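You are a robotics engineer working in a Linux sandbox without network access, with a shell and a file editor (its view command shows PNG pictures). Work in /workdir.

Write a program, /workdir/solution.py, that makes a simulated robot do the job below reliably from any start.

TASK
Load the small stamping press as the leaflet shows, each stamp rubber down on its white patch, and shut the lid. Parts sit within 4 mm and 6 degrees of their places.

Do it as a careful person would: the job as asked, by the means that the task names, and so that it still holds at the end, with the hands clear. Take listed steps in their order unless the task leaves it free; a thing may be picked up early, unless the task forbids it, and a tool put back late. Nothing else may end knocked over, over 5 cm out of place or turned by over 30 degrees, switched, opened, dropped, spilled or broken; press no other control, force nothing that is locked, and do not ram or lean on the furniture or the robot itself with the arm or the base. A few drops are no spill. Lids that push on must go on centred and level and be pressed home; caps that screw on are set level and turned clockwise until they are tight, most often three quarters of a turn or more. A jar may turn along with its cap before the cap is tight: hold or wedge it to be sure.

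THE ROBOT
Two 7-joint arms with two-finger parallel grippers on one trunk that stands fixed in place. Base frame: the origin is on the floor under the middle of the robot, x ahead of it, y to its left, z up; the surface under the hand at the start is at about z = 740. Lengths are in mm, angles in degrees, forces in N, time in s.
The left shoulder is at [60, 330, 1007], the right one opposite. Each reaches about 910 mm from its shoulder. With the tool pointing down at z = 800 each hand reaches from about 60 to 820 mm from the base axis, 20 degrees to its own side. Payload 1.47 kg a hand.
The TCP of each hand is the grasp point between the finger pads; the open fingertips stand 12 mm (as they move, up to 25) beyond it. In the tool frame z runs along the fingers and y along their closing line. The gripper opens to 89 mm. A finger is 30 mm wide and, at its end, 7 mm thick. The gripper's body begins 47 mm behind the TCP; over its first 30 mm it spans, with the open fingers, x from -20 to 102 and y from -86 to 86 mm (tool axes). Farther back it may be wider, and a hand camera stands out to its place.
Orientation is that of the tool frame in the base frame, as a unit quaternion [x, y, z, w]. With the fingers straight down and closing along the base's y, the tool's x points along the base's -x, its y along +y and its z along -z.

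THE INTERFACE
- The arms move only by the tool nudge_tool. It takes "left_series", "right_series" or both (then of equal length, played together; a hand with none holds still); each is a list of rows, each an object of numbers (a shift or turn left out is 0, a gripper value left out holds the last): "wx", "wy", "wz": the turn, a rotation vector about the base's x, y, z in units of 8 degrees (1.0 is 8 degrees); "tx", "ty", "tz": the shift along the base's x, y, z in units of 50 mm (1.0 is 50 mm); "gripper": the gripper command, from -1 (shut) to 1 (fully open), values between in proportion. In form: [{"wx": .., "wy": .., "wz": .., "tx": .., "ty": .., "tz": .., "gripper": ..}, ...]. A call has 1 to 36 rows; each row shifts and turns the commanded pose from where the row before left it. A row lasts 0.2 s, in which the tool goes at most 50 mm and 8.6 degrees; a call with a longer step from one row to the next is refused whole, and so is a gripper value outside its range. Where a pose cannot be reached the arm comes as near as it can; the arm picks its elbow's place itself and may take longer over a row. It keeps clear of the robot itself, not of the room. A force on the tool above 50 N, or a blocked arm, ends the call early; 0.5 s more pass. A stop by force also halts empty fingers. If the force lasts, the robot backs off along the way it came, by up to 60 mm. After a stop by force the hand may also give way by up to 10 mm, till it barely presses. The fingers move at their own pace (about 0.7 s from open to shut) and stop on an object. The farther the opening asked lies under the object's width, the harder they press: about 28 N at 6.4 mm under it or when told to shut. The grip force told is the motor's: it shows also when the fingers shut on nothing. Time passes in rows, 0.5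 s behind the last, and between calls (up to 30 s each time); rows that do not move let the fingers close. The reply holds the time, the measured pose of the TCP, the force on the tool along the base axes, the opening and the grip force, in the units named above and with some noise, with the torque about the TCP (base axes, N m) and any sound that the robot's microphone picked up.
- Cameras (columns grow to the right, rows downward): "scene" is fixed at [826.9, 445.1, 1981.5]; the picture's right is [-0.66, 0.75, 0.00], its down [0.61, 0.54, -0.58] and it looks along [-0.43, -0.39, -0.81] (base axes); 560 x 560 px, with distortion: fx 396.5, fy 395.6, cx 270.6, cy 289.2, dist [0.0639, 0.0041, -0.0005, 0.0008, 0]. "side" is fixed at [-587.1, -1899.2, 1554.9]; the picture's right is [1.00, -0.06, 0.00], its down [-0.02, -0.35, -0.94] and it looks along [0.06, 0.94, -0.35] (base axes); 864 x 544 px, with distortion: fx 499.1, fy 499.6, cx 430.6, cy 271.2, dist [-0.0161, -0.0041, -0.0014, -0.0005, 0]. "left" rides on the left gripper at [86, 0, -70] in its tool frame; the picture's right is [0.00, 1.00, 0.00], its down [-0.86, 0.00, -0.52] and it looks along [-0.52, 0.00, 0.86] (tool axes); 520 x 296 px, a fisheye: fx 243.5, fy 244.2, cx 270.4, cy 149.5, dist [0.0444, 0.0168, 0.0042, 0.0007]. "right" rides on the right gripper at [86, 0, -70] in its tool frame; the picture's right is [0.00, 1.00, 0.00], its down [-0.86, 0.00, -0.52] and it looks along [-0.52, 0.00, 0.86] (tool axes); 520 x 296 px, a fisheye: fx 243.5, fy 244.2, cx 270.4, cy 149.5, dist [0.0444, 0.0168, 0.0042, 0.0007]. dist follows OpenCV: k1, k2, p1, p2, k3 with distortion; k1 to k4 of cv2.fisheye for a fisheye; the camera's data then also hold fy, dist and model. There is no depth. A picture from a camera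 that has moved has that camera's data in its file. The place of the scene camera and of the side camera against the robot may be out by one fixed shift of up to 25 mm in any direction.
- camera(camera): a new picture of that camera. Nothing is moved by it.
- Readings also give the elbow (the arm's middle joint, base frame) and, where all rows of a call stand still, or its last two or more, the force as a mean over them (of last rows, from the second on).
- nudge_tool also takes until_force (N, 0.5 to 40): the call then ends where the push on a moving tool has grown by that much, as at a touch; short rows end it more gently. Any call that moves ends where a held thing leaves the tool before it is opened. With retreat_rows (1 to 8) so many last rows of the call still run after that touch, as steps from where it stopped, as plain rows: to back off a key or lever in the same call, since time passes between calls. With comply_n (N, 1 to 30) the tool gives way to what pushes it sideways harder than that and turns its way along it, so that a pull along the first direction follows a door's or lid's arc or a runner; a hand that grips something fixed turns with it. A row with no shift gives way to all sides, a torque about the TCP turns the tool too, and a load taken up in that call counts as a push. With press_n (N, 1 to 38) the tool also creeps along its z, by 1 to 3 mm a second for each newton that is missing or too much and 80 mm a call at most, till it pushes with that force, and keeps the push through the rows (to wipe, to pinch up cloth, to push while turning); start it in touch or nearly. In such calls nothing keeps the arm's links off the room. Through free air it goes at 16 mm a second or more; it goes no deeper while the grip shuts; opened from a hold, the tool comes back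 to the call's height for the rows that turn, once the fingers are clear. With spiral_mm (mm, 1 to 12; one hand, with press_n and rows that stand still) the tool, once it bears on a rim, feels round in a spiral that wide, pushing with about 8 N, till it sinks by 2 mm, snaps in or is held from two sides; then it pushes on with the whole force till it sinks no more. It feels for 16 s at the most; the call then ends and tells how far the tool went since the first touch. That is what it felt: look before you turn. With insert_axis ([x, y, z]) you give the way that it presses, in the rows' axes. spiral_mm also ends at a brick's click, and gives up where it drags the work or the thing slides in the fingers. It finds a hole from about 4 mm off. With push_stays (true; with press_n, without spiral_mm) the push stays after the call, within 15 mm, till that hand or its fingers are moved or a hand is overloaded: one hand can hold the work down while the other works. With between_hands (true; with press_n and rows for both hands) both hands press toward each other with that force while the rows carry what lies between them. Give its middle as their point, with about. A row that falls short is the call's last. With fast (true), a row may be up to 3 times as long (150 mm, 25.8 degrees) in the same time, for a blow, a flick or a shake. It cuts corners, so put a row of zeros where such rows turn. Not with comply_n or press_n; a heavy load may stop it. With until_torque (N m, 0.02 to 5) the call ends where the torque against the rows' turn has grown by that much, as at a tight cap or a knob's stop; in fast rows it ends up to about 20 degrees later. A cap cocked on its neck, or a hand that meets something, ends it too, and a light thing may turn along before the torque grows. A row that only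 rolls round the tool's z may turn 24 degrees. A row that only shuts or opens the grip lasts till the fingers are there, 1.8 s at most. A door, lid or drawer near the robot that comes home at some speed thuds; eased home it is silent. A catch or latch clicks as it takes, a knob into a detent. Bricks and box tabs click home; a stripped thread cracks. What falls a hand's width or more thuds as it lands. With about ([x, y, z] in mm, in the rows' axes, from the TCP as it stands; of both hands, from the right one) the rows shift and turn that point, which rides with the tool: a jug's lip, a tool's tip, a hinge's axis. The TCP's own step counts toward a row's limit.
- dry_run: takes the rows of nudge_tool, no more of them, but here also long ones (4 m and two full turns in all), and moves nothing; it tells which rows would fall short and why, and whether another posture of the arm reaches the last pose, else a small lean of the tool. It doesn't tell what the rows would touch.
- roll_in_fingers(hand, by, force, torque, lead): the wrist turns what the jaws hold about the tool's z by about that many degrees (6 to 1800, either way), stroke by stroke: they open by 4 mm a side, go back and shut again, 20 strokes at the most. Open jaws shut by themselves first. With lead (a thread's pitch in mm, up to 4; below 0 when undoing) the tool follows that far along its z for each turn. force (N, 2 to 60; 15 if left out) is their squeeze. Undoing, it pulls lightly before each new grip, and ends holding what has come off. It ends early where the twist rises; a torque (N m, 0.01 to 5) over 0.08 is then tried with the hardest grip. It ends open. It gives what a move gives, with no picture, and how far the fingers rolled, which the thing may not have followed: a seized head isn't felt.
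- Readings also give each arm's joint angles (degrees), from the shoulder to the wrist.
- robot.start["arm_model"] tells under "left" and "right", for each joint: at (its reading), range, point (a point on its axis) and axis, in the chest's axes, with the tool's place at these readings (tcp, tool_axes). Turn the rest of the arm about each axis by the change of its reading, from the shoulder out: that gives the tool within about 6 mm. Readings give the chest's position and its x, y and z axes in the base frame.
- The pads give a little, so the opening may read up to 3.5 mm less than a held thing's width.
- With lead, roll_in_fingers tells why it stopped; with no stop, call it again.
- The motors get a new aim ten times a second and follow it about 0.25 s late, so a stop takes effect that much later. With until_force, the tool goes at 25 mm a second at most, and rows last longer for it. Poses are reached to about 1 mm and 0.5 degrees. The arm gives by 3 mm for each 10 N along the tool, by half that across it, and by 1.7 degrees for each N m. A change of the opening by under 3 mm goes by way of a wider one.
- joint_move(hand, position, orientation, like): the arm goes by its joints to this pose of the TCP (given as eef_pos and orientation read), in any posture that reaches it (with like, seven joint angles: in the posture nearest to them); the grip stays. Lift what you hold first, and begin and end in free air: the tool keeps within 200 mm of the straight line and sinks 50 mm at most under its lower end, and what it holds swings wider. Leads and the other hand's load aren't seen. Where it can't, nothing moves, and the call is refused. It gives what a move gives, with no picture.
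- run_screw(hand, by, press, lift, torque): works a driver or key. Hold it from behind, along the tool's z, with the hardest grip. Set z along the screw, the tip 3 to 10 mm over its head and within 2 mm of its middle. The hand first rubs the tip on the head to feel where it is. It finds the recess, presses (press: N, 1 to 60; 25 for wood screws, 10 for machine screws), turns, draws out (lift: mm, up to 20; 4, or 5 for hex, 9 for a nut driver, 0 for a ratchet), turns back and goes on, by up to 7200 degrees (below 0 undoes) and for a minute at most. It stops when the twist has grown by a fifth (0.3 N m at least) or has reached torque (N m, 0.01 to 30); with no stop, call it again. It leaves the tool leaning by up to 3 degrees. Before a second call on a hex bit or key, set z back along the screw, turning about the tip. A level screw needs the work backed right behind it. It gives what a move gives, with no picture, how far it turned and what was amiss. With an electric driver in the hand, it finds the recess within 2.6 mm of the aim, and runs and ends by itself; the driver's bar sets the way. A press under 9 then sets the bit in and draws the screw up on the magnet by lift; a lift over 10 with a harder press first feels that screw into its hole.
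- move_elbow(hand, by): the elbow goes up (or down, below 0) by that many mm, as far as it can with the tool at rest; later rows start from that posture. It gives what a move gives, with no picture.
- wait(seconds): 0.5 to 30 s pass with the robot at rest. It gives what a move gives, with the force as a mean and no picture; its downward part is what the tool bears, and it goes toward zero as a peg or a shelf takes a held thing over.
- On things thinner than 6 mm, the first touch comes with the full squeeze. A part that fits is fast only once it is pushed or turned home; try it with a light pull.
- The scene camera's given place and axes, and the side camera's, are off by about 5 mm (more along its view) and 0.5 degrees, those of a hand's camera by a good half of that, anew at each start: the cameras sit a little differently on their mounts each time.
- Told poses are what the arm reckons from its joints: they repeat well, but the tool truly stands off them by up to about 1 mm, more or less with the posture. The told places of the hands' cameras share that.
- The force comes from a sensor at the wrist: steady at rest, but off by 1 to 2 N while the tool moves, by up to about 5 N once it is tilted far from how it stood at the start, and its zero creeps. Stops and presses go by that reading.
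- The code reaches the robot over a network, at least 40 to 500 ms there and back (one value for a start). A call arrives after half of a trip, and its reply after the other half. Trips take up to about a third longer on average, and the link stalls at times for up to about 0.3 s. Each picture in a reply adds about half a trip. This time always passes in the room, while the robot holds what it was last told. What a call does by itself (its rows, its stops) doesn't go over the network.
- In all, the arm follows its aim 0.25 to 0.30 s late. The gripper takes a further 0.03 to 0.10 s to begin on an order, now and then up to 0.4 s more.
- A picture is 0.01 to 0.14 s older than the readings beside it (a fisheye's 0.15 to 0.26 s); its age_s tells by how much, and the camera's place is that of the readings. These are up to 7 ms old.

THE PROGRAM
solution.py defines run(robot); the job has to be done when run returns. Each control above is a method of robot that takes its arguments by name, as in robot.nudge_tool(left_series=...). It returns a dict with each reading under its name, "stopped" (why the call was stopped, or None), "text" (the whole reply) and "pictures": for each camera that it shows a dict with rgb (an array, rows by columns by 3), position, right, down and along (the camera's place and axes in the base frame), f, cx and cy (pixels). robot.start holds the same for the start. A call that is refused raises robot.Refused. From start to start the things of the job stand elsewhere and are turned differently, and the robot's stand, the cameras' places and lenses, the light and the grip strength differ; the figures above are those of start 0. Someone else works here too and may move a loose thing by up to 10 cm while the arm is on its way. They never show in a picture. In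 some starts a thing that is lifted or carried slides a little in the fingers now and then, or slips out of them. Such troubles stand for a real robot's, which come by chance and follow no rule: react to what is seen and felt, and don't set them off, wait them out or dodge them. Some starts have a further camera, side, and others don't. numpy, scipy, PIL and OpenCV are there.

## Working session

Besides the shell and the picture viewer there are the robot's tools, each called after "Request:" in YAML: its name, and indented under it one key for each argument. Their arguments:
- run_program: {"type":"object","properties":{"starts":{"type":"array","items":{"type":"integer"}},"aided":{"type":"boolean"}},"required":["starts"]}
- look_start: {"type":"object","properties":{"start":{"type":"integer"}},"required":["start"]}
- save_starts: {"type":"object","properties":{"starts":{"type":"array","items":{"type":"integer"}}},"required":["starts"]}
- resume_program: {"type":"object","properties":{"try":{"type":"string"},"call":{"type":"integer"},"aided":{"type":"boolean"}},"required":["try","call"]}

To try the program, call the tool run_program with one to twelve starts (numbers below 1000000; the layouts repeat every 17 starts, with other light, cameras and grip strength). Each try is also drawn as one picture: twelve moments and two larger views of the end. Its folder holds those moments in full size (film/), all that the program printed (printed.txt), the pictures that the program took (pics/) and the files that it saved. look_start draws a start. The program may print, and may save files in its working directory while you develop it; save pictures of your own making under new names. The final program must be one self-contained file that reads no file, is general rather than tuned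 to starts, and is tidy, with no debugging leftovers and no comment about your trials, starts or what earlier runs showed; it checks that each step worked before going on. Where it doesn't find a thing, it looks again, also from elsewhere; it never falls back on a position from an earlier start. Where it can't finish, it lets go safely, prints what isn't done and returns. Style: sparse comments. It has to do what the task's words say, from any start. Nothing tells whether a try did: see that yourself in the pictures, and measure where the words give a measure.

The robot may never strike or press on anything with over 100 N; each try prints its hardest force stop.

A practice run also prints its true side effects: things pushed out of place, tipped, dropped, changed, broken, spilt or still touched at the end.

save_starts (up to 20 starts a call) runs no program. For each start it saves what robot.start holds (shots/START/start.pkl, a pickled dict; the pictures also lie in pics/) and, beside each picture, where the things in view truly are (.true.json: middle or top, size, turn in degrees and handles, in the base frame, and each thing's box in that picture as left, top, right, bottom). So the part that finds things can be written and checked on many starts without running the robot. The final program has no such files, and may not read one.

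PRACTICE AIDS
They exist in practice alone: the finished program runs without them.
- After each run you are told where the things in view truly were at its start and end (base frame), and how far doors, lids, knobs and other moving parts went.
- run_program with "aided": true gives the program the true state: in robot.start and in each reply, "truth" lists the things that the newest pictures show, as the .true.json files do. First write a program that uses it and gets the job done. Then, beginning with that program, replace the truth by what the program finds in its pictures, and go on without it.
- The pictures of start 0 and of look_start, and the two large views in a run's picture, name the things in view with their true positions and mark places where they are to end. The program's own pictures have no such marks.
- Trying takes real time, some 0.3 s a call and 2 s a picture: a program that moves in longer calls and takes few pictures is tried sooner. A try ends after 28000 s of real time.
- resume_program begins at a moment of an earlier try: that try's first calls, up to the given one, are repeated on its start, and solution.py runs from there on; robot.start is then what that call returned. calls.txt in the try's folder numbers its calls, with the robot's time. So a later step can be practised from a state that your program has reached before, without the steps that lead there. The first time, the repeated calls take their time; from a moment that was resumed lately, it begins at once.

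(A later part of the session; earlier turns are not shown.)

Request:
run_program:
  starts: [86,87,88,89,91,92,93,94,95,96,97,98]
  aided: true

```text
start 86: the program ran to its end; ended at 893 s after 575 calls; force stops 0; side effects: none; picture: runs/036_start86/film.png
truly, at the start (base frame, mm): small stamping press middle [651.0, 10.0, 749.0], turned 151.0 degrees; daisy rubber stamp middle [745.0, 362.0, 752.0], turned 90.0 degrees; butterfly rubber stamp middle [745.0, 298.0, 752.0], turned 90.0 degrees; star rubber stamp middle [747.0, 234.0, 752.0], turned 90.0 degrees; leaf rubber stamp middle [678.0, 370.0, 752.0], turned 90.0 degrees; heart rubber stamp middle [678.0, 322.0, 752.0], turned 90.0 degrees; greeting rubber stamp middle [678.0, 248.0, 752.0], turned 90.0 degrees; teal magnet middle [695.0, 438.0, 744.0], turned -176.0 degrees; teal magnet middle [804.0, 289.0, 744.0], turned 93.0 degrees; teal magnet middle [511.0, 317.0, 744.0], turned 170.0 degrees; teal magnet middle [562.0, 440.0, 744.0], turned -29.0 degrees; lilac card panel middle [636.0, -300.0, 803.0], turned -86.0 degrees; magnetic grid sheet middle [639.0, -340.0, 820.0], turned -86.0 degrees; thick foam pad middle [641.0, -380.0, 820.0], turned 94.0 degrees; small press lid middle [486.0, 103.0, 760.0], turned to 178.0 degrees (shut 0.0, open 178.0); stamp board middle [660.0, 300.0, 744.0], turned -90.0 degrees
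truly, at the end (base frame, mm): small stamping press middle [651.0, 9.0, 749.0], turned 151.0 degrees; daisy rubber stamp middle [676.0, -32.0, 754.0], turned -28.0 degrees; butterfly rubber stamp middle [625.0, -18.0, 754.0], turned -44.0 degrees; star rubber stamp middle [648.0, 26.0, 754.0], turned -29.0 degrees; leaf rubber stamp middle [716.0, 12.0, 754.0], turned -9.0 degrees; heart rubber stamp middle [688.0, 28.0, 754.0], turned -28.0 degrees; greeting rubber stamp middle [705.0, 67.0, 754.0], turned -29.0 degrees; teal magnet middle [601.0, 5.0, 753.0], turned -118.0 degrees; teal magnet middle [611.0, -47.0, 753.0], turned 151.0 degrees; teal magnet middle [645.0, 85.0, 753.0], turned -119.0 degrees; teal magnet middle [658.0, -75.0, 753.0], turned -28.0 degrees; lilac card panel middle [679.0, 15.0, 750.0], turned 151.0 degrees; magnetic grid sheet middle [654.0, 7.0, 749.0], turned 151.0 degrees; thick foam pad middle [654.0, 7.0, 746.0], turned 151.0 degrees; small press lid middle [655.0, 7.0, 761.0], turned to -0.2 degrees (shut 0.0, open 178.0); press leaflet middle [905.0, 15.0, 873.0], turned -90.0 degrees
truly, parts that move: small press lid turns from 0 (shut) to 178 (open) degrees: 178 at the start, -0.2 to 178 on the way, -0.2 at the end
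The press is loaded and shut.
fo0.3 gr0.3 li0.8 te1.3 te0.8 te0.8 te0.9 st1.3 bu2.1 da1.7 gr0.7 le1.3 he0.9 lid[-0.2]

start 87: the program ran to its end; ended at 1464 s after 768 calls; force stops 0; side effects: none; picture: runs/036_start87/film.png
truly, at the start (base frame, mm): small stamping press middle [616.0, -42.0, 749.0], turned 89.0 degrees; daisy rubber stamp middle [695.0, 362.0, 752.0], turned 90.0 degrees; butterfly rubber stamp middle [695.0, 298.0, 752.0], turned 90.0 degrees; star rubber stamp middle [697.0, 234.0, 752.0], turned 90.0 degrees; leaf rubber stamp middle [628.0, 370.0, 752.0], turned 90.0 degrees; heart rubber stamp middle [628.0, 322.0, 752.0], turned 90.0 degrees; greeting rubber stamp middle [628.0, 248.0, 752.0], turned 90.0 degrees; teal magnet middle [712.0, 426.0, 744.0], turned -147.0 degrees; teal magnet middle [765.0, 394.0, 744.0], turned 95.0 degrees; teal magnet middle [779.0, 452.0, 744.0], turned -35.0 degrees; teal magnet middle [459.0, 56.0, 744.0], turned 54.0 degrees; lilac card panel middle [601.0, -279.0, 803.0], turned -108.0 degrees; magnetic grid sheet middle [589.0, -317.0, 820.0], turned -108.0 degrees; thick foam pad middle [577.0, -355.0, 820.0], turned 72.0 degrees; sheet holder middle [589.0, -317.0, 756.0], turned -108.0 degrees; small press lid middle [619.0, 148.0, 760.0], turned to 178.0 degrees (shut 0.0, open 178.0)
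truly, at the end (base frame, mm): small stamping press middle [615.0, -42.0, 749.0], turned 90.0 degrees; daisy rubber stamp middle [589.0, -85.0, 754.0], turned -90.0 degrees; butterfly rubber stamp middle [578.0, -33.0, 754.0], turned -104.0 degrees; star rubber stamp middle [627.0, -33.0, 754.0], turned -90.0 degrees; leaf rubber stamp middle [648.0, -99.0, 754.0], turned -70.0 degrees; heart rubber stamp middle [649.0, -65.0, 754.0], turned -90.0 degrees; greeting rubber stamp middle [690.0, -61.0, 754.0], turned -90.0 degrees; teal magnet middle [545.0, -35.0, 753.0], turned -90.0 degrees; teal magnet middle [545.0, -90.0, 753.0], turned 90.0 degrees; teal magnet middle [587.0, 0.0, 753.0], turned 0.0 degrees; teal magnet middle [678.0, 0.0, 753.0], turned 0.0 degrees; lilac card panel middle [632.0, -63.0, 750.0], turned 90.0 degrees; magnetic grid sheet middle [614.0, -45.0, 749.0], turned 90.0 degrees; thick foam pad middle [614.0, -45.0, 746.0], turned 89.0 degrees; small press lid middle [615.0, -46.0, 761.0], turned to -0.2 degrees (shut 0.0, open 178.0); press leaflet middle [850.0, 46.0, 873.0], turned -90.0 degrees
truly, parts that move: small press lid turns from 0 (shut) to 178 (open) degrees: 178 at the start, -0.2 to 178 on the way, -0.2 at the end; brown carton back bottom flap turns from 90 (shut) to 0 (open) degrees: 0 at the start, 0 to 0 on the way, 0 at the end; brown carton left bottom flap turns from 90 (shut) to 0 (open) degrees: 0 at the start, 0 to 0 on the way, 0 at the end
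The press is loaded and shut.
fo1.1 gr1.1 li1.1 te1.1 te1.3 te1.2 te0.7 st1.1 bu1.1 da1.5 gr1.4 le0.9 he0.6 lid[-0.2] 508miss 640miss

start 88: the program ran to its end; ended at 1061 s after 666 calls; force stops 0; side effects: none; picture: runs/036_start88/film.png
truly, at the start (base frame, mm): small stamping press middle [501.0, -25.0, 749.0], turned 129.0 degrees; daisy rubber stamp middle [695.0, 362.0, 752.0], turned 90.0 degrees; butterfly rubber stamp middle [695.0, 298.0, 752.0], turned 90.0 degrees; star rubber stamp middle [696.0, 234.0, 752.0], turned 90.0 degrees; leaf rubber stamp middle [628.0, 370.0, 752.0], turned 90.0 degrees; heart rubber stamp middle [627.0, 322.0, 752.0], turned 90.0 degrees; greeting rubber stamp middle [628.0, 248.0, 752.0], turned 90.0 degrees; teal magnet middle [472.0, 434.0, 744.0], turned 150.0 degrees; teal magnet middle [580.0, 421.0, 744.0], turned -23.0 degrees; teal magnet middle [698.0, 107.0, 744.0], turned -117.0 degrees; teal magnet middle [438.0, 375.0, 744.0], turned -105.0 degrees; lilac card panel middle [581.0, -286.0, 803.0], turned -93.0 degrees; magnetic grid sheet middle [579.0, -326.0, 820.0], turned -93.0 degrees; thick foam pad middle [577.0, -366.0, 820.0], turned 87.0 degrees; sheet holder middle [579.0, -326.0, 756.0], turned -93.0 degrees; small press lid middle [382.0, 122.0, 760.0], turned to 178.0 degrees (shut 0.0, open 178.0)
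truly, at the end (base frame, mm): small stamping press middle [501.0, -25.0, 749.0], turned 129.0 degrees; daisy rubber stamp middle [510.0, -74.0, 754.0], turned -54.0 degrees; butterfly rubber stamp middle [466.0, -43.0, 754.0], turned -65.0 degrees; star rubber stamp middle [504.0, -9.0, 754.0], turned -50.0 degrees; leaf rubber stamp middle [563.0, -47.0, 754.0], turned -30.0 degrees; heart rubber stamp middle [541.0, -21.0, 754.0], turned -50.0 degrees; greeting rubber stamp middle [572.0, 8.0, 754.0], turned -50.0 degrees; teal magnet middle [477.0, -105.0, 753.0], turned 129.0 degrees; teal magnet middle [523.0, 46.0, 753.0], turned 39.0 degrees; teal magnet middle [454.0, -9.0, 753.0], turned -141.0 degrees; teal magnet middle [442.0, -61.0, 753.0], turned -51.0 degrees; lilac card panel middle [529.0, -30.0, 750.0], turned 129.0 degrees; magnetic grid sheet middle [503.0, -28.0, 749.0], turned 129.0 degrees; thick foam pad middle [503.0, -29.0, 746.0], turned 129.0 degrees; small press lid middle [504.0, -29.0, 761.0], turned to -0.2 degrees (shut 0.0, open 178.0); sheet holder middle [579.0, -326.0, 756.0], turned -93.0 degrees
truly, parts that move: small press lid turns from 0 (shut) to 178 (open) degrees: 178 at the start, -0.2 to 178 on the way, -0.2 at the end
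The press is loaded and shut.
fo1.3 gr0.3 li0.7 te0.4 te1.5 te0.6 te1.4 st0.9 bu1.3 da1.0/y-3 gr0.7 le1.0 he0.8 lid[-0.2] 123slid 545miss 615miss

start 89: the program ran to its end; ended at 1015 s after 685 calls; force stops 0; side effects: none; picture: runs/036_start89/film.png
truly, at the start (base frame, mm): small stamping press middle [579.0, -95.0, 749.0], turned 160.0 degrees; daisy rubber stamp middle [745.0, 262.0, 752.0], turned 90.0 degrees; butterfly rubber stamp middle [745.0, 198.0, 752.0], turned 90.0 degrees; star rubber stamp middle [746.0, 134.0, 752.0], turned 90.0 degrees; leaf rubber stamp middle [678.0, 270.0, 752.0], turned 90.0 degrees; heart rubber stamp middle [677.0, 222.0, 752.0], turned 90.0 degrees; greeting rubber stamp middle [678.0, 148.0, 752.0], turned 90.0 degrees; teal magnet middle [490.0, 216.0, 744.0], turned -36.0 degrees; teal magnet middle [818.0, 175.0, 744.0], turned -98.0 degrees; teal magnet middle [596.0, 347.0, 744.0], turned -79.0 degrees; teal magnet middle [520.0, 339.0, 744.0], turned -15.0 degrees; lilac card panel middle [698.0, -392.0, 803.0], turned -96.0 degrees; magnetic grid sheet middle [693.0, -432.0, 820.0], turned -96.0 degrees; thick foam pad middle [689.0, -472.0, 820.0], turned 84.0 degrees; small press lid middle [400.0, -31.0, 760.0], turned to 178.0 degrees (shut 0.0, open 178.0); stamp board middle [660.0, 200.0, 744.0], turned -90.0 degrees
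truly, at the end (base frame, mm): small stamping press middle [579.0, -96.0, 749.0], turned 160.0 degrees; daisy rubber stamp middle [612.0, -133.0, 754.0], turned -20.0 degrees; butterfly rubber stamp middle [558.0, -128.0, 754.0], turned -35.0 degrees; star rubber stamp middle [574.0, -80.0, 754.0], turned -19.0 degrees; leaf rubber stamp middle [643.0, -83.0, 754.0], turned 2.0 degrees; heart rubber stamp middle [612.0, -71.0, 754.0], turned -21.0 degrees; greeting rubber stamp middle [622.0, -30.0, 754.0], turned -20.0 degrees; teal magnet middle [547.0, -159.0, 753.0], turned -19.0 degrees; teal magnet middle [530.0, -107.0, 753.0], turned -110.0 degrees; teal magnet middle [560.0, -23.0, 753.0], turned -110.0 degrees; teal magnet middle [599.0, -177.0, 753.0], turned -20.0 degrees; lilac card panel middle [605.0, -86.0, 750.0], turned 160.0 degrees; magnetic grid sheet middle [582.0, -97.0, 749.0], turned 160.0 degrees; thick foam pad middle [583.0, -97.0, 746.0], turned 161.0 degrees; small press lid middle [583.0, -97.0, 761.0], turned to -0.2 degrees (shut 0.0, open 178.0); press leaflet middle [911.0, -90.0, 873.0], turned -88.0 degrees
truly, parts that move: small press lid turns from 0 (shut) to 178 (open) degrees: 178 at the start, -0.2 to 178 on the way, -0.2 at the end
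The press is loaded and shut.
fo0.7 gr0.3 li0.3 te1.9 te2.1 te1.2 te0.8 st0.8 bu1.3 da0.6 gr0.7 le0.8 he0.6 lid[-0.2]

start 91: the program ran to its end; ended at 973 s after 575 calls; force stops 0; side effects: none; picture: runs/036_start91/film.png
truly, at the start (base frame, mm): small stamping press middle [550.0, -2.0, 749.0], turned 92.0 degrees; daisy rubber stamp middle [745.0, 412.0, 752.0], turned 90.0 degrees; butterfly rubber stamp middle [745.0, 348.0, 752.0], turned 90.0 degrees; star rubber stamp middle [746.0, 284.0, 752.0], turned 90.0 degrees; leaf rubber stamp middle [678.0, 420.0, 752.0], turned 90.0 degrees; heart rubber stamp middle [677.0, 372.0, 752.0], turned 90.0 degrees; greeting rubber stamp middle [678.0, 298.0, 752.0], turned 90.0 degrees; teal magnet middle [619.0, 321.0, 752.0], turned -139.0 degrees; teal magnet middle [681.0, 517.0, 744.0], turned -50.0 degrees; teal magnet middle [581.0, 487.0, 744.0], turned 111.0 degrees; teal magnet middle [699.0, 100.0, 744.0], turned 105.0 degrees; lilac card panel middle [611.0, -245.0, 803.0], turned -67.0 degrees; magnetic grid sheet middle [627.0, -282.0, 820.0], turned -67.0 degrees; thick foam pad middle [642.0, -319.0, 820.0], turned 113.0 degrees; small press lid middle [544.0, 188.0, 760.0], turned to 178.0 degrees (shut 0.0, open 178.0); stamp board middle [660.0, 350.0, 744.0], turned -90.0 degrees
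truly, at the end (base frame, mm): small stamping press middle [550.0, -4.0, 749.0], turned 92.0 degrees; daisy rubber stamp middle [527.0, -47.0, 754.0], turned -87.0 degrees; butterfly rubber stamp middle [511.0, 3.0, 754.0], turned -102.0 degrees; star rubber stamp middle [562.0, 8.0, 754.0], turned -86.0 degrees; leaf rubber stamp middle [586.0, -57.0, 754.0], turned -67.0 degrees; heart rubber stamp middle [585.0, -23.0, 754.0], turned -87.0 degrees; greeting rubber stamp middle [626.0, -18.0, 754.0], turned -86.0 degrees; teal magnet middle [479.0, 2.0, 753.0], turned -87.0 degrees; teal magnet middle [610.0, 43.0, 753.0], turned 3.0 degrees; teal magnet middle [520.0, 38.0, 753.0], turned -177.0 degrees; teal magnet middle [481.0, -55.0, 753.0], turned 93.0 degrees; lilac card panel middle [568.0, -23.0, 750.0], turned 93.0 degrees; magnetic grid sheet middle [551.0, -6.0, 749.0], turned 92.0 degrees; thick foam pad middle [550.0, -7.0, 746.0], turned 92.0 degrees; small press lid middle [550.0, -8.0, 761.0], turned to -0.2 degrees (shut 0.0, open 178.0); sheet holder middle [627.0, -282.0, 756.0], turned -67.0 degrees
truly, parts that move: small press lid turns from 0 (shut) to 178 (open) degrees: 178 at the start, -0.2 to 178 on the way, -0.2 at the end
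The press is loaded and shut.
fo0.5 gr1.7 li1.9 te2.2 te2.3 te2.1 te3.1 st1.7 bu1.6 da1.4 gr2.3 le2.2 he2.0 lid[-0.2]

start 92: the program ran to its end; ended at 1115 s after 734 calls; force stops 0; side effects: none; picture: runs/036_start92/film.png
truly, at the start (base frame, mm): small stamping press middle [608.0, -35.0, 749.0], turned 171.0 degrees; daisy rubber stamp middle [695.0, 412.0, 752.0], turned 90.0 degrees; butterfly rubber stamp middle [695.0, 348.0, 752.0], turned 90.0 degrees; star rubber stamp middle [696.0, 284.0, 752.0], turned 90.0 degrees; leaf rubber stamp middle [628.0, 420.0, 752.0], turned 90.0 degrees; heart rubber stamp middle [627.0, 372.0, 752.0], turned 90.0 degrees; greeting rubber stamp middle [628.0, 298.0, 752.0], turned 90.0 degrees; teal magnet middle [525.0, 260.0, 752.0], turned -170.0 degrees; teal magnet middle [384.0, 363.0, 744.0], turned -1.0 degrees; teal magnet middle [450.0, 225.0, 744.0], turned 91.0 degrees; teal magnet middle [452.0, 85.0, 744.0], turned 56.0 degrees; lilac card panel middle [598.0, -253.0, 803.0], turned -77.0 degrees; magnetic grid sheet middle [607.0, -292.0, 820.0], turned -77.0 degrees; thick foam pad middle [615.0, -331.0, 820.0], turned 103.0 degrees; small press lid middle [421.0, -5.0, 760.0], turned to 178.0 degrees (shut 0.0, open 178.0); sheet holder middle [607.0, -292.0, 756.0], turned -77.0 degrees
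truly, at the end (base frame, mm): small stamping press middle [609.0, -33.0, 749.0], turned 171.0 degrees; daisy rubber stamp middle [647.0, -64.0, 754.0], turned -9.0 degrees; butterfly rubber stamp middle [595.0, -68.0, 754.0], turned -24.0 degrees; star rubber stamp middle [601.0, -19.0, 754.0], turned -8.0 degrees; leaf rubber stamp middle [671.0, -8.0, 754.0], turned 12.0 degrees; heart rubber stamp middle [636.0, -3.0, 754.0], turned -8.0 degrees; greeting rubber stamp middle [639.0, 40.0, 754.0], turned -9.0 degrees; teal magnet middle [645.0, -109.0, 753.0], turned 171.0 degrees; teal magnet middle [591.0, -100.0, 753.0], turned -9.0 degrees; teal magnet middle [563.0, -54.0, 753.0], turned 82.0 degrees; teal magnet middle [577.0, 34.0, 753.0], turned 81.0 degrees; lilac card panel middle [633.0, -19.0, 750.0], turned 171.0 degrees; magnetic grid sheet middle [612.0, -34.0, 749.0], turned 171.0 degrees; thick foam pad middle [612.0, -33.0, 746.0], turned 171.0 degrees; small press lid middle [614.0, -34.0, 761.0], turned to -0.2 degrees (shut 0.0, open 178.0); press leaflet middle [860.0, 79.0, 873.0], turned -89.0 degrees
truly, parts that move: small press lid turns from 0 (shut) to 178 (open) degrees: 178 at the start, -0.2 to 178 on the way, -0.2 at the end
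The press is loaded and shut.
fo0.7 gr0.7 li0.6 te1.0 te0.4 te1.1 te1.6 st0.4 bu1.0 da1.3 gr0.7 le0.9 he0.7 lid[-0.2]

start 93: the program ran to its end; ended at 1031 s after 614 calls; force stops 0; side effects: none; picture: runs/036_start93/film.png
truly, at the start (base frame, mm): small stamping press middle [524.0, -30.0, 749.0], turned 114.0 degrees; daisy rubber stamp middle [695.0, 362.0, 752.0], turned 90.0 degrees; butterfly rubber stamp middle [695.0, 298.0, 752.0], turned 90.0 degrees; star rubber stamp middle [696.0, 234.0, 752.0], turned 90.0 degrees; leaf rubber stamp middle [628.0, 370.0, 752.0], turned 90.0 degrees; heart rubber stamp middle [627.0, 322.0, 752.0], turned 90.0 degrees; greeting rubber stamp middle [628.0, 248.0, 752.0], turned 90.0 degrees; teal magnet middle [761.0, 440.0, 744.0], turned 138.0 degrees; teal magnet middle [723.0, 46.0, 744.0], turned -56.0 degrees; teal magnet middle [721.0, 110.0, 744.0], turned 83.0 degrees; teal magnet middle [678.0, 143.0, 744.0], turned 109.0 degrees; lilac card panel middle [578.0, -309.0, 803.0], turned -95.0 degrees; magnetic grid sheet middle [574.0, -349.0, 820.0], turned -95.0 degrees; thick foam pad middle [570.0, -389.0, 820.0], turned 85.0 degrees; small press lid middle [446.0, 143.0, 760.0], turned to 178.0 degrees (shut 0.0, open 178.0); sheet holder middle [574.0, -349.0, 756.0], turned -95.0 degrees
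truly, at the end (base frame, mm): small stamping press middle [524.0, -30.0, 749.0], turned 114.0 degrees; daisy rubber stamp middle [520.0, -81.0, 754.0], turned -66.0 degrees; butterfly rubber stamp middle [488.0, -37.0, 754.0], turned -81.0 degrees; star rubber stamp middle [533.0, -16.0, 754.0], turned -65.0 degrees; leaf rubber stamp middle [579.0, -69.0, 754.0], turned -45.0 degrees; heart rubber stamp middle [565.0, -36.0, 754.0], turned -66.0 degrees; greeting rubber stamp middle [602.0, -16.0, 754.0], turned -66.0 degrees; teal magnet middle [564.0, 34.0, 753.0], turned -155.0 degrees; teal magnet middle [480.0, -103.0, 753.0], turned -65.0 degrees; teal magnet middle [458.0, -52.0, 753.0], turned 114.0 degrees; teal magnet middle [482.0, -3.0, 753.0], turned 24.0 degrees; lilac card panel middle [549.0, -42.0, 750.0], turned 114.0 degrees; magnetic grid sheet middle [525.0, -34.0, 749.0], turned 114.0 degrees; thick foam pad middle [525.0, -34.0, 746.0], turned 114.0 degrees; small press lid middle [526.0, -34.0, 761.0], turned to -0.2 degrees (shut 0.0, open 178.0); press leaflet middle [855.0, 15.0, 873.0], turned -90.0 degrees
truly, parts that move: small press lid turns from 0 (shut) to 178 (open) degrees: 178 at the start, -0.2 to 178 on the way, -0.2 at the end
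The press is loaded and shut.
fo0.9 gr0.9 li0.3 te1.5 te0.4 te0.5 te0.4 st1.5 bu1.8 da1.5 gr0.6 le1.6 he0.6 lid[-0.2]

start 94: the program ran to its end; ended at 1063 s after 620 calls; force stops 0; side effects: none; picture: runs/036_start94/film.png
truly, at the start (base frame, mm): small stamping press middle [555.0, 66.0, 749.0], turned -73.0 degrees; daisy rubber stamp middle [745.0, 412.0, 752.0], turned 90.0 degrees; butterfly rubber stamp middle [745.0, 348.0, 752.0], turned 90.0 degrees; star rubber stamp middle [746.0, 284.0, 752.0], turned 90.0 degrees; leaf rubber stamp middle [678.0, 420.0, 752.0], turned 90.0 degrees; heart rubber stamp middle [677.0, 372.0, 752.0], turned 90.0 degrees; greeting rubber stamp middle [678.0, 298.0, 752.0], turned 90.0 degrees; teal magnet middle [444.0, 241.0, 744.0], turned -154.0 degrees; teal magnet middle [683.0, 504.0, 744.0], turned 54.0 degrees; teal magnet middle [831.0, 427.0, 744.0], turned 144.0 degrees; teal magnet middle [530.0, 455.0, 750.0], turned 128.0 degrees; lilac card panel middle [638.0, -250.0, 803.0], turned -89.0 degrees; magnetic grid sheet middle [639.0, -290.0, 820.0], turned 91.0 degrees; thick foam pad middle [640.0, -330.0, 820.0], turned 92.0 degrees; small press lid middle [611.0, -115.0, 760.0], turned to 178.0 degrees (shut 0.0, open 178.0); sheet holder middle [639.0, -290.0, 756.0], turned -89.0 degrees
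truly, at the end (base frame, mm): small stamping press middle [554.0, 66.0, 749.0], turned -73.0 degrees; daisy rubber stamp middle [565.0, 113.0, 754.0], turned 107.0 degrees; butterfly rubber stamp middle [592.0, 69.0, 754.0], turned 92.0 degrees; star rubber stamp middle [544.0, 51.0, 754.0], turned 107.0 degrees; leaf rubber stamp middle [505.0, 110.0, 754.0], turned 127.0 degrees; heart rubber stamp middle [514.0, 77.0, 754.0], turned 107.0 degrees; greeting rubber stamp middle [476.0, 62.0, 754.0], turned 106.0 degrees; teal magnet middle [506.0, 7.0, 753.0], turned -163.0 degrees; teal magnet middle [622.0, 79.0, 753.0], turned 107.0 degrees; teal magnet middle [606.0, 132.0, 753.0], turned 107.0 degrees; teal magnet middle [593.0, 34.0, 753.0], turned -164.0 degrees; lilac card panel middle [531.0, 81.0, 750.0], turned -73.0 degrees; magnetic grid sheet middle [554.0, 70.0, 749.0], turned -73.0 degrees; thick foam pad middle [553.0, 68.0, 746.0], turned -73.0 degrees; small press lid middle [553.0, 70.0, 761.0], turned to -0.2 degrees (shut 0.0, open 178.0); stamp board middle [660.0, 350.0, 744.0], turned -90.0 degrees
truly, parts that move: small press lid turns from 0 (shut) to 178 (open) degrees: 178 at the start, -0.2 to 178 on the way, -0.2 at the end
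The press is loaded and shut.
fo1.4 gr1.2 li0.6 te1.2 te0.8 te1.4 te1.5 st2.1 bu0.3 da1.5 gr1.1 le0.9 he1.1 lid[-0.2]

start 95: the program ran to its end; ended at 183 s after 116 calls; force stops 0; side effects: none; picture: runs/036_start95/film.png
truly, at the start (base frame, mm): small stamping press middle [406.0, 0.0, 749.0], turned 79.0 degrees; daisy rubber stamp middle [695.0, 412.0, 752.0], turned 90.0 degrees; butterfly rubber stamp middle [695.0, 348.0, 752.0], turned 90.0 degrees; star rubber stamp middle [697.0, 284.0, 752.0], turned 90.0 degrees; leaf rubber stamp middle [628.0, 420.0, 752.0], turned 90.0 degrees; heart rubber stamp middle [628.0, 372.0, 752.0], turned 90.0 degrees; greeting rubber stamp middle [628.0, 298.0, 752.0], turned 90.0 degrees; teal magnet middle [446.0, 205.0, 744.0], turned -30.0 degrees; teal magnet middle [756.0, 360.0, 744.0], turned -135.0 degrees; teal magnet middle [460.0, 282.0, 744.0], turned -84.0 degrees; teal magnet middle [384.0, 310.0, 744.0], turned 97.0 degrees; lilac card panel middle [579.0, -231.0, 803.0], turned -114.0 degrees; magnetic grid sheet middle [562.0, -268.0, 820.0], turned -114.0 degrees; thick foam pad middle [546.0, -304.0, 820.0], turned 66.0 degrees; small press lid middle [441.0, 187.0, 760.0], turned to 178.0 degrees (shut 0.0, open 178.0); stamp board middle [610.0, 350.0, 744.0], turned -90.0 degrees
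truly, at the end (base frame, mm): small stamping press middle [406.0, 0.0, 749.0], turned 79.0 degrees; daisy rubber stamp middle [695.0, 412.0, 752.0], turned 90.0 degrees; butterfly rubber stamp middle [695.0, 348.0, 752.0], turned 90.0 degrees; star rubber stamp middle [697.0, 284.0, 752.0], turned 90.0 degrees; leaf rubber stamp middle [628.0, 420.0, 752.0], turned 90.0 degrees; heart rubber stamp middle [628.0, 372.0, 752.0], turned 90.0 degrees; greeting rubber stamp middle [628.0, 298.0, 752.0], turned 90.0 degrees; teal magnet middle [446.0, 205.0, 744.0], turned -30.0 degrees; teal magnet middle [756.0, 360.0, 744.0], turned -135.0 degrees; teal magnet middle [460.0, 282.0, 744.0], turned -84.0 degrees; teal magnet middle [384.0, 310.0, 744.0], turned 97.0 degrees; lilac card panel middle [579.0, -231.0, 803.0], turned 68.0 degrees; magnetic grid sheet middle [562.0, -266.0, 820.0], turned 66.0 degrees; thick foam pad middle [405.0, -3.0, 746.0], turned 79.0 degrees; sheet holder middle [562.0, -268.0, 756.0], turned -114.0 degrees; purple napkin middle [623.0, -485.0, 764.0], its own corners [[561.0, -417.0, 744.0], [557.0, -531.0, 744.0], [682.0, -526.0, 744.0], [646.0, -458.0, 788.0]], 30% lying open
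truly, parts that move: small press lid turns from 0 (shut) to 178 (open) degrees: 178 at the start, 178 to 178 on the way, 178 at the end
Not done: grid sheet, card, magnets, stamps, shutting the lid (the right arm was stopped on its way: stopped (right hand): the held thing left the tool; the commanded pose is now the measured one).
fo0.6 gr313.9/y-13/t91 li266.2/y-11/t90 te266.1/y71 te213.6/y71 te170.0/y-19 te178.5/y-19 st391.3/y-169 bu465.0/y-154 da552.8/y-169 gr363.6/y-169 le521.5/y171 he444.2/y-169 lid[] 182miss

start 96: the program ran to its end; ended at 1247 s after 698 calls; force stops 0; side effects: none; picture: runs/036_start96/film.png
truly, at the start (base frame, mm): small stamping press middle [587.0, -175.0, 749.0], turned 165.0 degrees; daisy rubber stamp middle [695.0, 312.0, 752.0], turned 90.0 degrees; butterfly rubber stamp middle [695.0, 248.0, 752.0], turned 90.0 degrees; star rubber stamp middle [696.0, 184.0, 752.0], turned 90.0 degrees; leaf rubber stamp middle [628.0, 320.0, 752.0], turned 90.0 degrees; heart rubber stamp middle [627.0, 272.0, 752.0], turned 90.0 degrees; greeting rubber stamp middle [628.0, 198.0, 752.0], turned 90.0 degrees; teal magnet middle [493.0, 320.0, 752.0], turned 131.0 degrees; teal magnet middle [452.0, 63.0, 744.0], turned 148.0 degrees; teal magnet middle [643.0, 127.0, 748.0], turned 57.0 degrees; teal magnet middle [766.0, 303.0, 744.0], turned -90.0 degrees; lilac card panel middle [616.0, -370.0, 803.0], turned -98.0 degrees; magnetic grid sheet middle [610.0, -410.0, 820.0], turned -98.0 degrees; thick foam pad middle [605.0, -449.0, 820.0], turned 82.0 degrees; small press lid middle [404.0, -126.0, 760.0], turned to 178.0 degrees (shut 0.0, open 178.0); stamp board middle [610.0, 250.0, 744.0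], turned -90.0 degrees
truly, at the end (base frame, mm): small stamping press middle [587.0, -175.0, 749.0], turned 165.0 degrees; daisy rubber stamp middle [622.0, -211.0, 754.0], turned -15.0 degrees; butterfly rubber stamp middle [570.0, -210.0, 754.0], turned -30.0 degrees; star rubber stamp middle [581.0, -160.0, 754.0], turned -15.0 degrees; leaf rubber stamp middle [650.0, -157.0, 754.0], turned 6.0 degrees; heart rubber stamp middle [615.0, -148.0, 754.0], turned -15.0 degrees; greeting rubber stamp middle [624.0, -107.0, 754.0], turned -15.0 degrees; teal magnet middle [561.0, -240.0, 753.0], turned 165.0 degrees; teal magnet middle [563.0, -104.0, 753.0], turned 75.0 degrees; teal magnet middle [540.0, -190.0, 753.0], turned 75.0 degrees; teal magnet middle [613.0, -254.0, 753.0], turned -15.0 degrees; lilac card panel middle [612.0, -164.0, 750.0], turned 165.0 degrees; magnetic grid sheet middle [590.0, -177.0, 749.0], turned 165.0 degrees; thick foam pad middle [590.0, -176.0, 746.0], turned 165.0 degrees; small press lid middle [591.0, -176.0, 761.0], turned to -0.2 degrees (shut 0.0, open 178.0); sheet holder middle [610.0, -410.0, 756.0], turned -98.0 degrees
truly, parts that move: small press lid turns from 0 (shut) to 178 (open) degrees: 178 at the start, -0.4 to 178 on the way, -0.2 at the end
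The press is loaded and shut.
fo0.4 gr1.2 li1.0 te2.4 te1.2 te0.6 te0.6 st0.4 bu1.0 da1.5 gr1.4 le0.6 he2.5 lid[-0.2] 146slid 783lost 786miss

start 97: the program ran to its end; ended at 1126 s after 627 calls; force stops 0; side effects: none; picture: runs/036_start97/film.png
truly, at the start (base frame, mm): small stamping press middle [604.0, -25.0, 749.0], turned 148.0 degrees; daisy rubber stamp middle [745.0, 362.0, 752.0], turned 90.0 degrees; butterfly rubber stamp middle [745.0, 298.0, 752.0], turned 90.0 degrees; star rubber stamp middle [747.0, 234.0, 752.0], turned 90.0 degrees; leaf rubber stamp middle [678.0, 370.0, 752.0], turned 90.0 degrees; heart rubber stamp middle [678.0, 322.0, 752.0], turned 90.0 degrees; greeting rubber stamp middle [678.0, 248.0, 752.0], turned 90.0 degrees; teal magnet middle [685.0, 167.0, 744.0], turned -113.0 degrees; teal magnet middle [825.0, 398.0, 744.0], turned 10.0 degrees; teal magnet middle [524.0, 368.0, 749.0], turned -140.0 degrees; teal magnet middle [395.0, 282.0, 744.0], turned -171.0 degrees; lilac card panel middle [666.0, -291.0, 803.0], turned -81.0 degrees; magnetic grid sheet middle [672.0, -331.0, 820.0], turned -81.0 degrees; thick foam pad middle [678.0, -370.0, 820.0], turned 99.0 degrees; small press lid middle [443.0, 76.0, 760.0], turned to 178.0 degrees (shut 0.0, open 178.0); sheet holder middle [672.0, -331.0, 756.0], turned -81.0 degrees
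truly, at the end (base frame, mm): small stamping press middle [604.0, -25.0, 749.0], turned 148.0 degrees; daisy rubber stamp middle [627.0, -69.0, 754.0], turned -32.0 degrees; butterfly rubber stamp middle [577.0, -53.0, 754.0], turned -47.0 degrees; star rubber stamp middle [602.0, -8.0, 754.0], turned -32.0 degrees; leaf rubber stamp middle [669.0, -26.0, 754.0], turned -12.0 degrees; heart rubber stamp middle [640.0, -9.0, 754.0], turned -32.0 degrees; greeting rubber stamp middle [660.0, 28.0, 754.0], turned -32.0 degrees; teal magnet middle [606.0, -109.0, 753.0], turned -32.0 degrees; teal magnet middle [559.0, -80.0, 753.0], turned -32.0 degrees; teal magnet middle [554.0, -26.0, 753.0], turned -122.0 degrees; teal magnet middle [601.0, 49.0, 753.0], turned -122.0 degrees; lilac card panel middle [631.0, -21.0, 750.0], turned 148.0 degrees; magnetic grid sheet middle [606.0, -27.0, 749.0], turned 148.0 degrees; thick foam pad middle [606.0, -27.0, 746.0], turned 148.0 degrees; small press lid middle [608.0, -27.0, 761.0], turned to -0.2 degrees (shut 0.0, open 178.0); press leaflet middle [908.0, -41.0, 873.0], turned -88.0 degrees
truly, parts that move: small press lid turns from 0 (shut) to 178 (open) degrees: 178 at the start, -0.2 to 178 on the way, -0.2 at the end
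The press is loaded and shut.
fo1.0 gr1.0 li0.8 te1.6 te2.1 te0.6 te2.0 st1.1 bu0.8 da0.8 gr1.7 le1.2 he1.7 lid[-0.2] 137slid 493miss

start 98: the program ran to its end; ended at 1271 s after 845 calls; force stops 0; side effects: none; picture: runs/036_start98/film.png
truly, at the start (base frame, mm): small stamping press middle [589.0, -37.0, 749.0], turned 122.0 degrees; daisy rubber stamp middle [695.0, 362.0, 752.0], turned 90.0 degrees; butterfly rubber stamp middle [695.0, 298.0, 752.0], turned 90.0 degrees; star rubber stamp middle [696.0, 234.0, 752.0], turned 90.0 degrees; leaf rubber stamp middle [628.0, 370.0, 752.0], turned 90.0 degrees; heart rubber stamp middle [627.0, 322.0, 752.0], turned 90.0 degrees; greeting rubber stamp middle [628.0, 248.0, 752.0], turned 90.0 degrees; teal magnet middle [706.0, 423.0, 746.0], turned -171.0 degrees; teal magnet middle [385.0, 242.0, 744.0], turned -19.0 degrees; teal magnet middle [475.0, 304.0, 744.0], turned -86.0 degrees; teal magnet middle [606.0, 445.0, 744.0], turned 50.0 degrees; lilac card panel middle [646.0, -293.0, 803.0], turned -102.0 degrees; magnetic grid sheet middle [637.0, -332.0, 820.0], turned -102.0 degrees; thick foam pad middle [629.0, -372.0, 820.0], turned 78.0 degrees; small press lid middle [488.0, 124.0, 760.0], turned to 178.0 degrees (shut 0.0, open 178.0)
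truly, at the end (base frame, mm): small stamping press middle [589.0, -36.0, 749.0], turned 122.0 degrees; daisy rubber stamp middle [592.0, -86.0, 754.0], turned -57.0 degrees; butterfly rubber stamp middle [553.0, -49.0, 754.0], turned -72.0 degrees; star rubber stamp middle [594.0, -22.0, 754.0], turned -57.0 degrees; leaf rubber stamp middle [646.0, -67.0, 754.0], turned -38.0 degrees; heart rubber stamp middle [630.0, -36.0, 754.0], turned -57.0 degrees; greeting rubber stamp middle [663.0, -11.0, 754.0], turned -57.0 degrees; teal magnet middle [544.0, -16.0, 753.0], turned -147.0 degrees; teal magnet middle [619.0, 32.0, 753.0], turned 33.0 degrees; teal magnet middle [527.0, -67.0, 753.0], turned -58.0 degrees; teal magnet middle [555.0, -112.0, 753.0], turned 123.0 degrees; lilac card panel middle [616.0, -45.0, 750.0], turned 122.0 degrees; magnetic grid sheet middle [590.0, -40.0, 749.0], turned 122.0 degrees; thick foam pad middle [590.0, -39.0, 746.0], turned 122.0 degrees; small press lid middle [592.0, -40.0, 761.0], turned to -0.2 degrees (shut 0.0, open 178.0); press leaflet middle [852.0, 1.0, 873.0], turned -89.0 degrees
truly, parts that move: small press lid turns from 0 (shut) to 178 (open) degrees: 178 at the start, -0.2 to 178 on the way, -0.2 at the end
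The press is loaded and shut.
fo0.9 gr1.4 li0.7 te2.1 te0.3 te0.5 te1.2 st1.3 bu0.7 da0.5 gr0.7 le2.8 he0.4 lid[-0.2] 373miss 474miss 499miss 1072lost 1076miss 1128miss
```

```bash
cd /workdir; cat mk.sh final.sh; wc -l dev/p*.py; tail -40 runs/036_start95/trace.txt; grep -h NOTE runs/036*/trace.txt | sort | uniq -c | sort -rn | head -30
```

```text
cd /workdir; cat dev/p1.py dev/p2a.py dev/p2.py dev/p2c.py dev/p2d.py dev/p2e.py dev/p3*.py "$@" > solution.py; python3 -m pyflakes solution.py 2>/dev/null | head; python3 -c "import ast;ast.parse(open('solution.py').read())"
cd /workdir; cat dev/p1.py dev/p2a.py dev/p2.py dev/p2c.py dev/p2d.py dev/p2e.py dev/p3*.py | grep -v '^ *TRACE(' > solution.py; python3 -m pyflakes solution.py; python3 -c "import ast;ast.parse(open('solution.py').read())"; wc -l solution.py
  428 dev/p1.py
  250 dev/p2.py
   42 dev/p2a.py
  209 dev/p2c.py
   57 dev/p2d.py
  136 dev/p2e.py
  367 dev/p3.py
  117 dev/p3b.py
  425 dev/p3c.py
 2031 total
64 tray [620.9 610.1 765. ] -179.6 0.93 
70 track False 0.96 0.19 -0.00  r o88.8
70 tab 0.00 1.0 0.00  r o88.8
70 tab 178.0 0.00 0.00  r o88.8
74 track False 0.99 0.29 0.08  r o88.8
74 tab 0.00 1.0 0.00  r o88.8
74 tab 178.0 1.0 0.89  r o88.8
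93 pinch None  r o4.0
97 out  r o4.0 |thick  hand[-0.2  0.7 72.3] y53 t90
104 track False 0.73 0.56 -0.24  r o4.0
104 hover  r o4.0 |thick  hand[-1.1 -1.  72.4] y83 t50
115 side 11.7  r o4.0 |thick  [-10.5  -6.8 816. ] y-7 t50
118 pushed -1.1  r o4.0
119 pushed -0.29  r o4.0
119 pushed -0.29  r o4.0
121 floor -1.7  r o4.0 |thick  [ -9.8   0.5 802. ] y0 t50
133 ladder 4.1  r o50.4 |thick  [ -2.8   0.8 765. ] y0 t15
136 ladder  r o50.4 |thick  [  0.4   0.4 746. ] y0 t0
144 track False 0.97 0.18 0.14  r o88.8
154 feel [0. 0.] -0.34  r o0.0
178 pinch None  r o1.7
182 NOTE nudge_tool heard: thud
182 out  r o0.0 |magnet hand[ -0.1   1.3 168.5] y88 t88
182 miss the grid sheet slipped from the fingers  r o0.0
183 STOP joint_move stopped (right hand): the held thing left the tool; the commanded pose is now the measured one
END fo0.6 gr313.9/y-13/t91 li266.2/y-11/t90 te266.1/y71 te213.6/y71 te170.0/y-19 te178.5/y-19 st391.3/y-169 bu465.0/y-154 da552.8/y-169 gr363.6/y-169 le521.5/y171 he444.2/y-169 lid[]
      1 182 NOTE nudge_tool heard: thud
```

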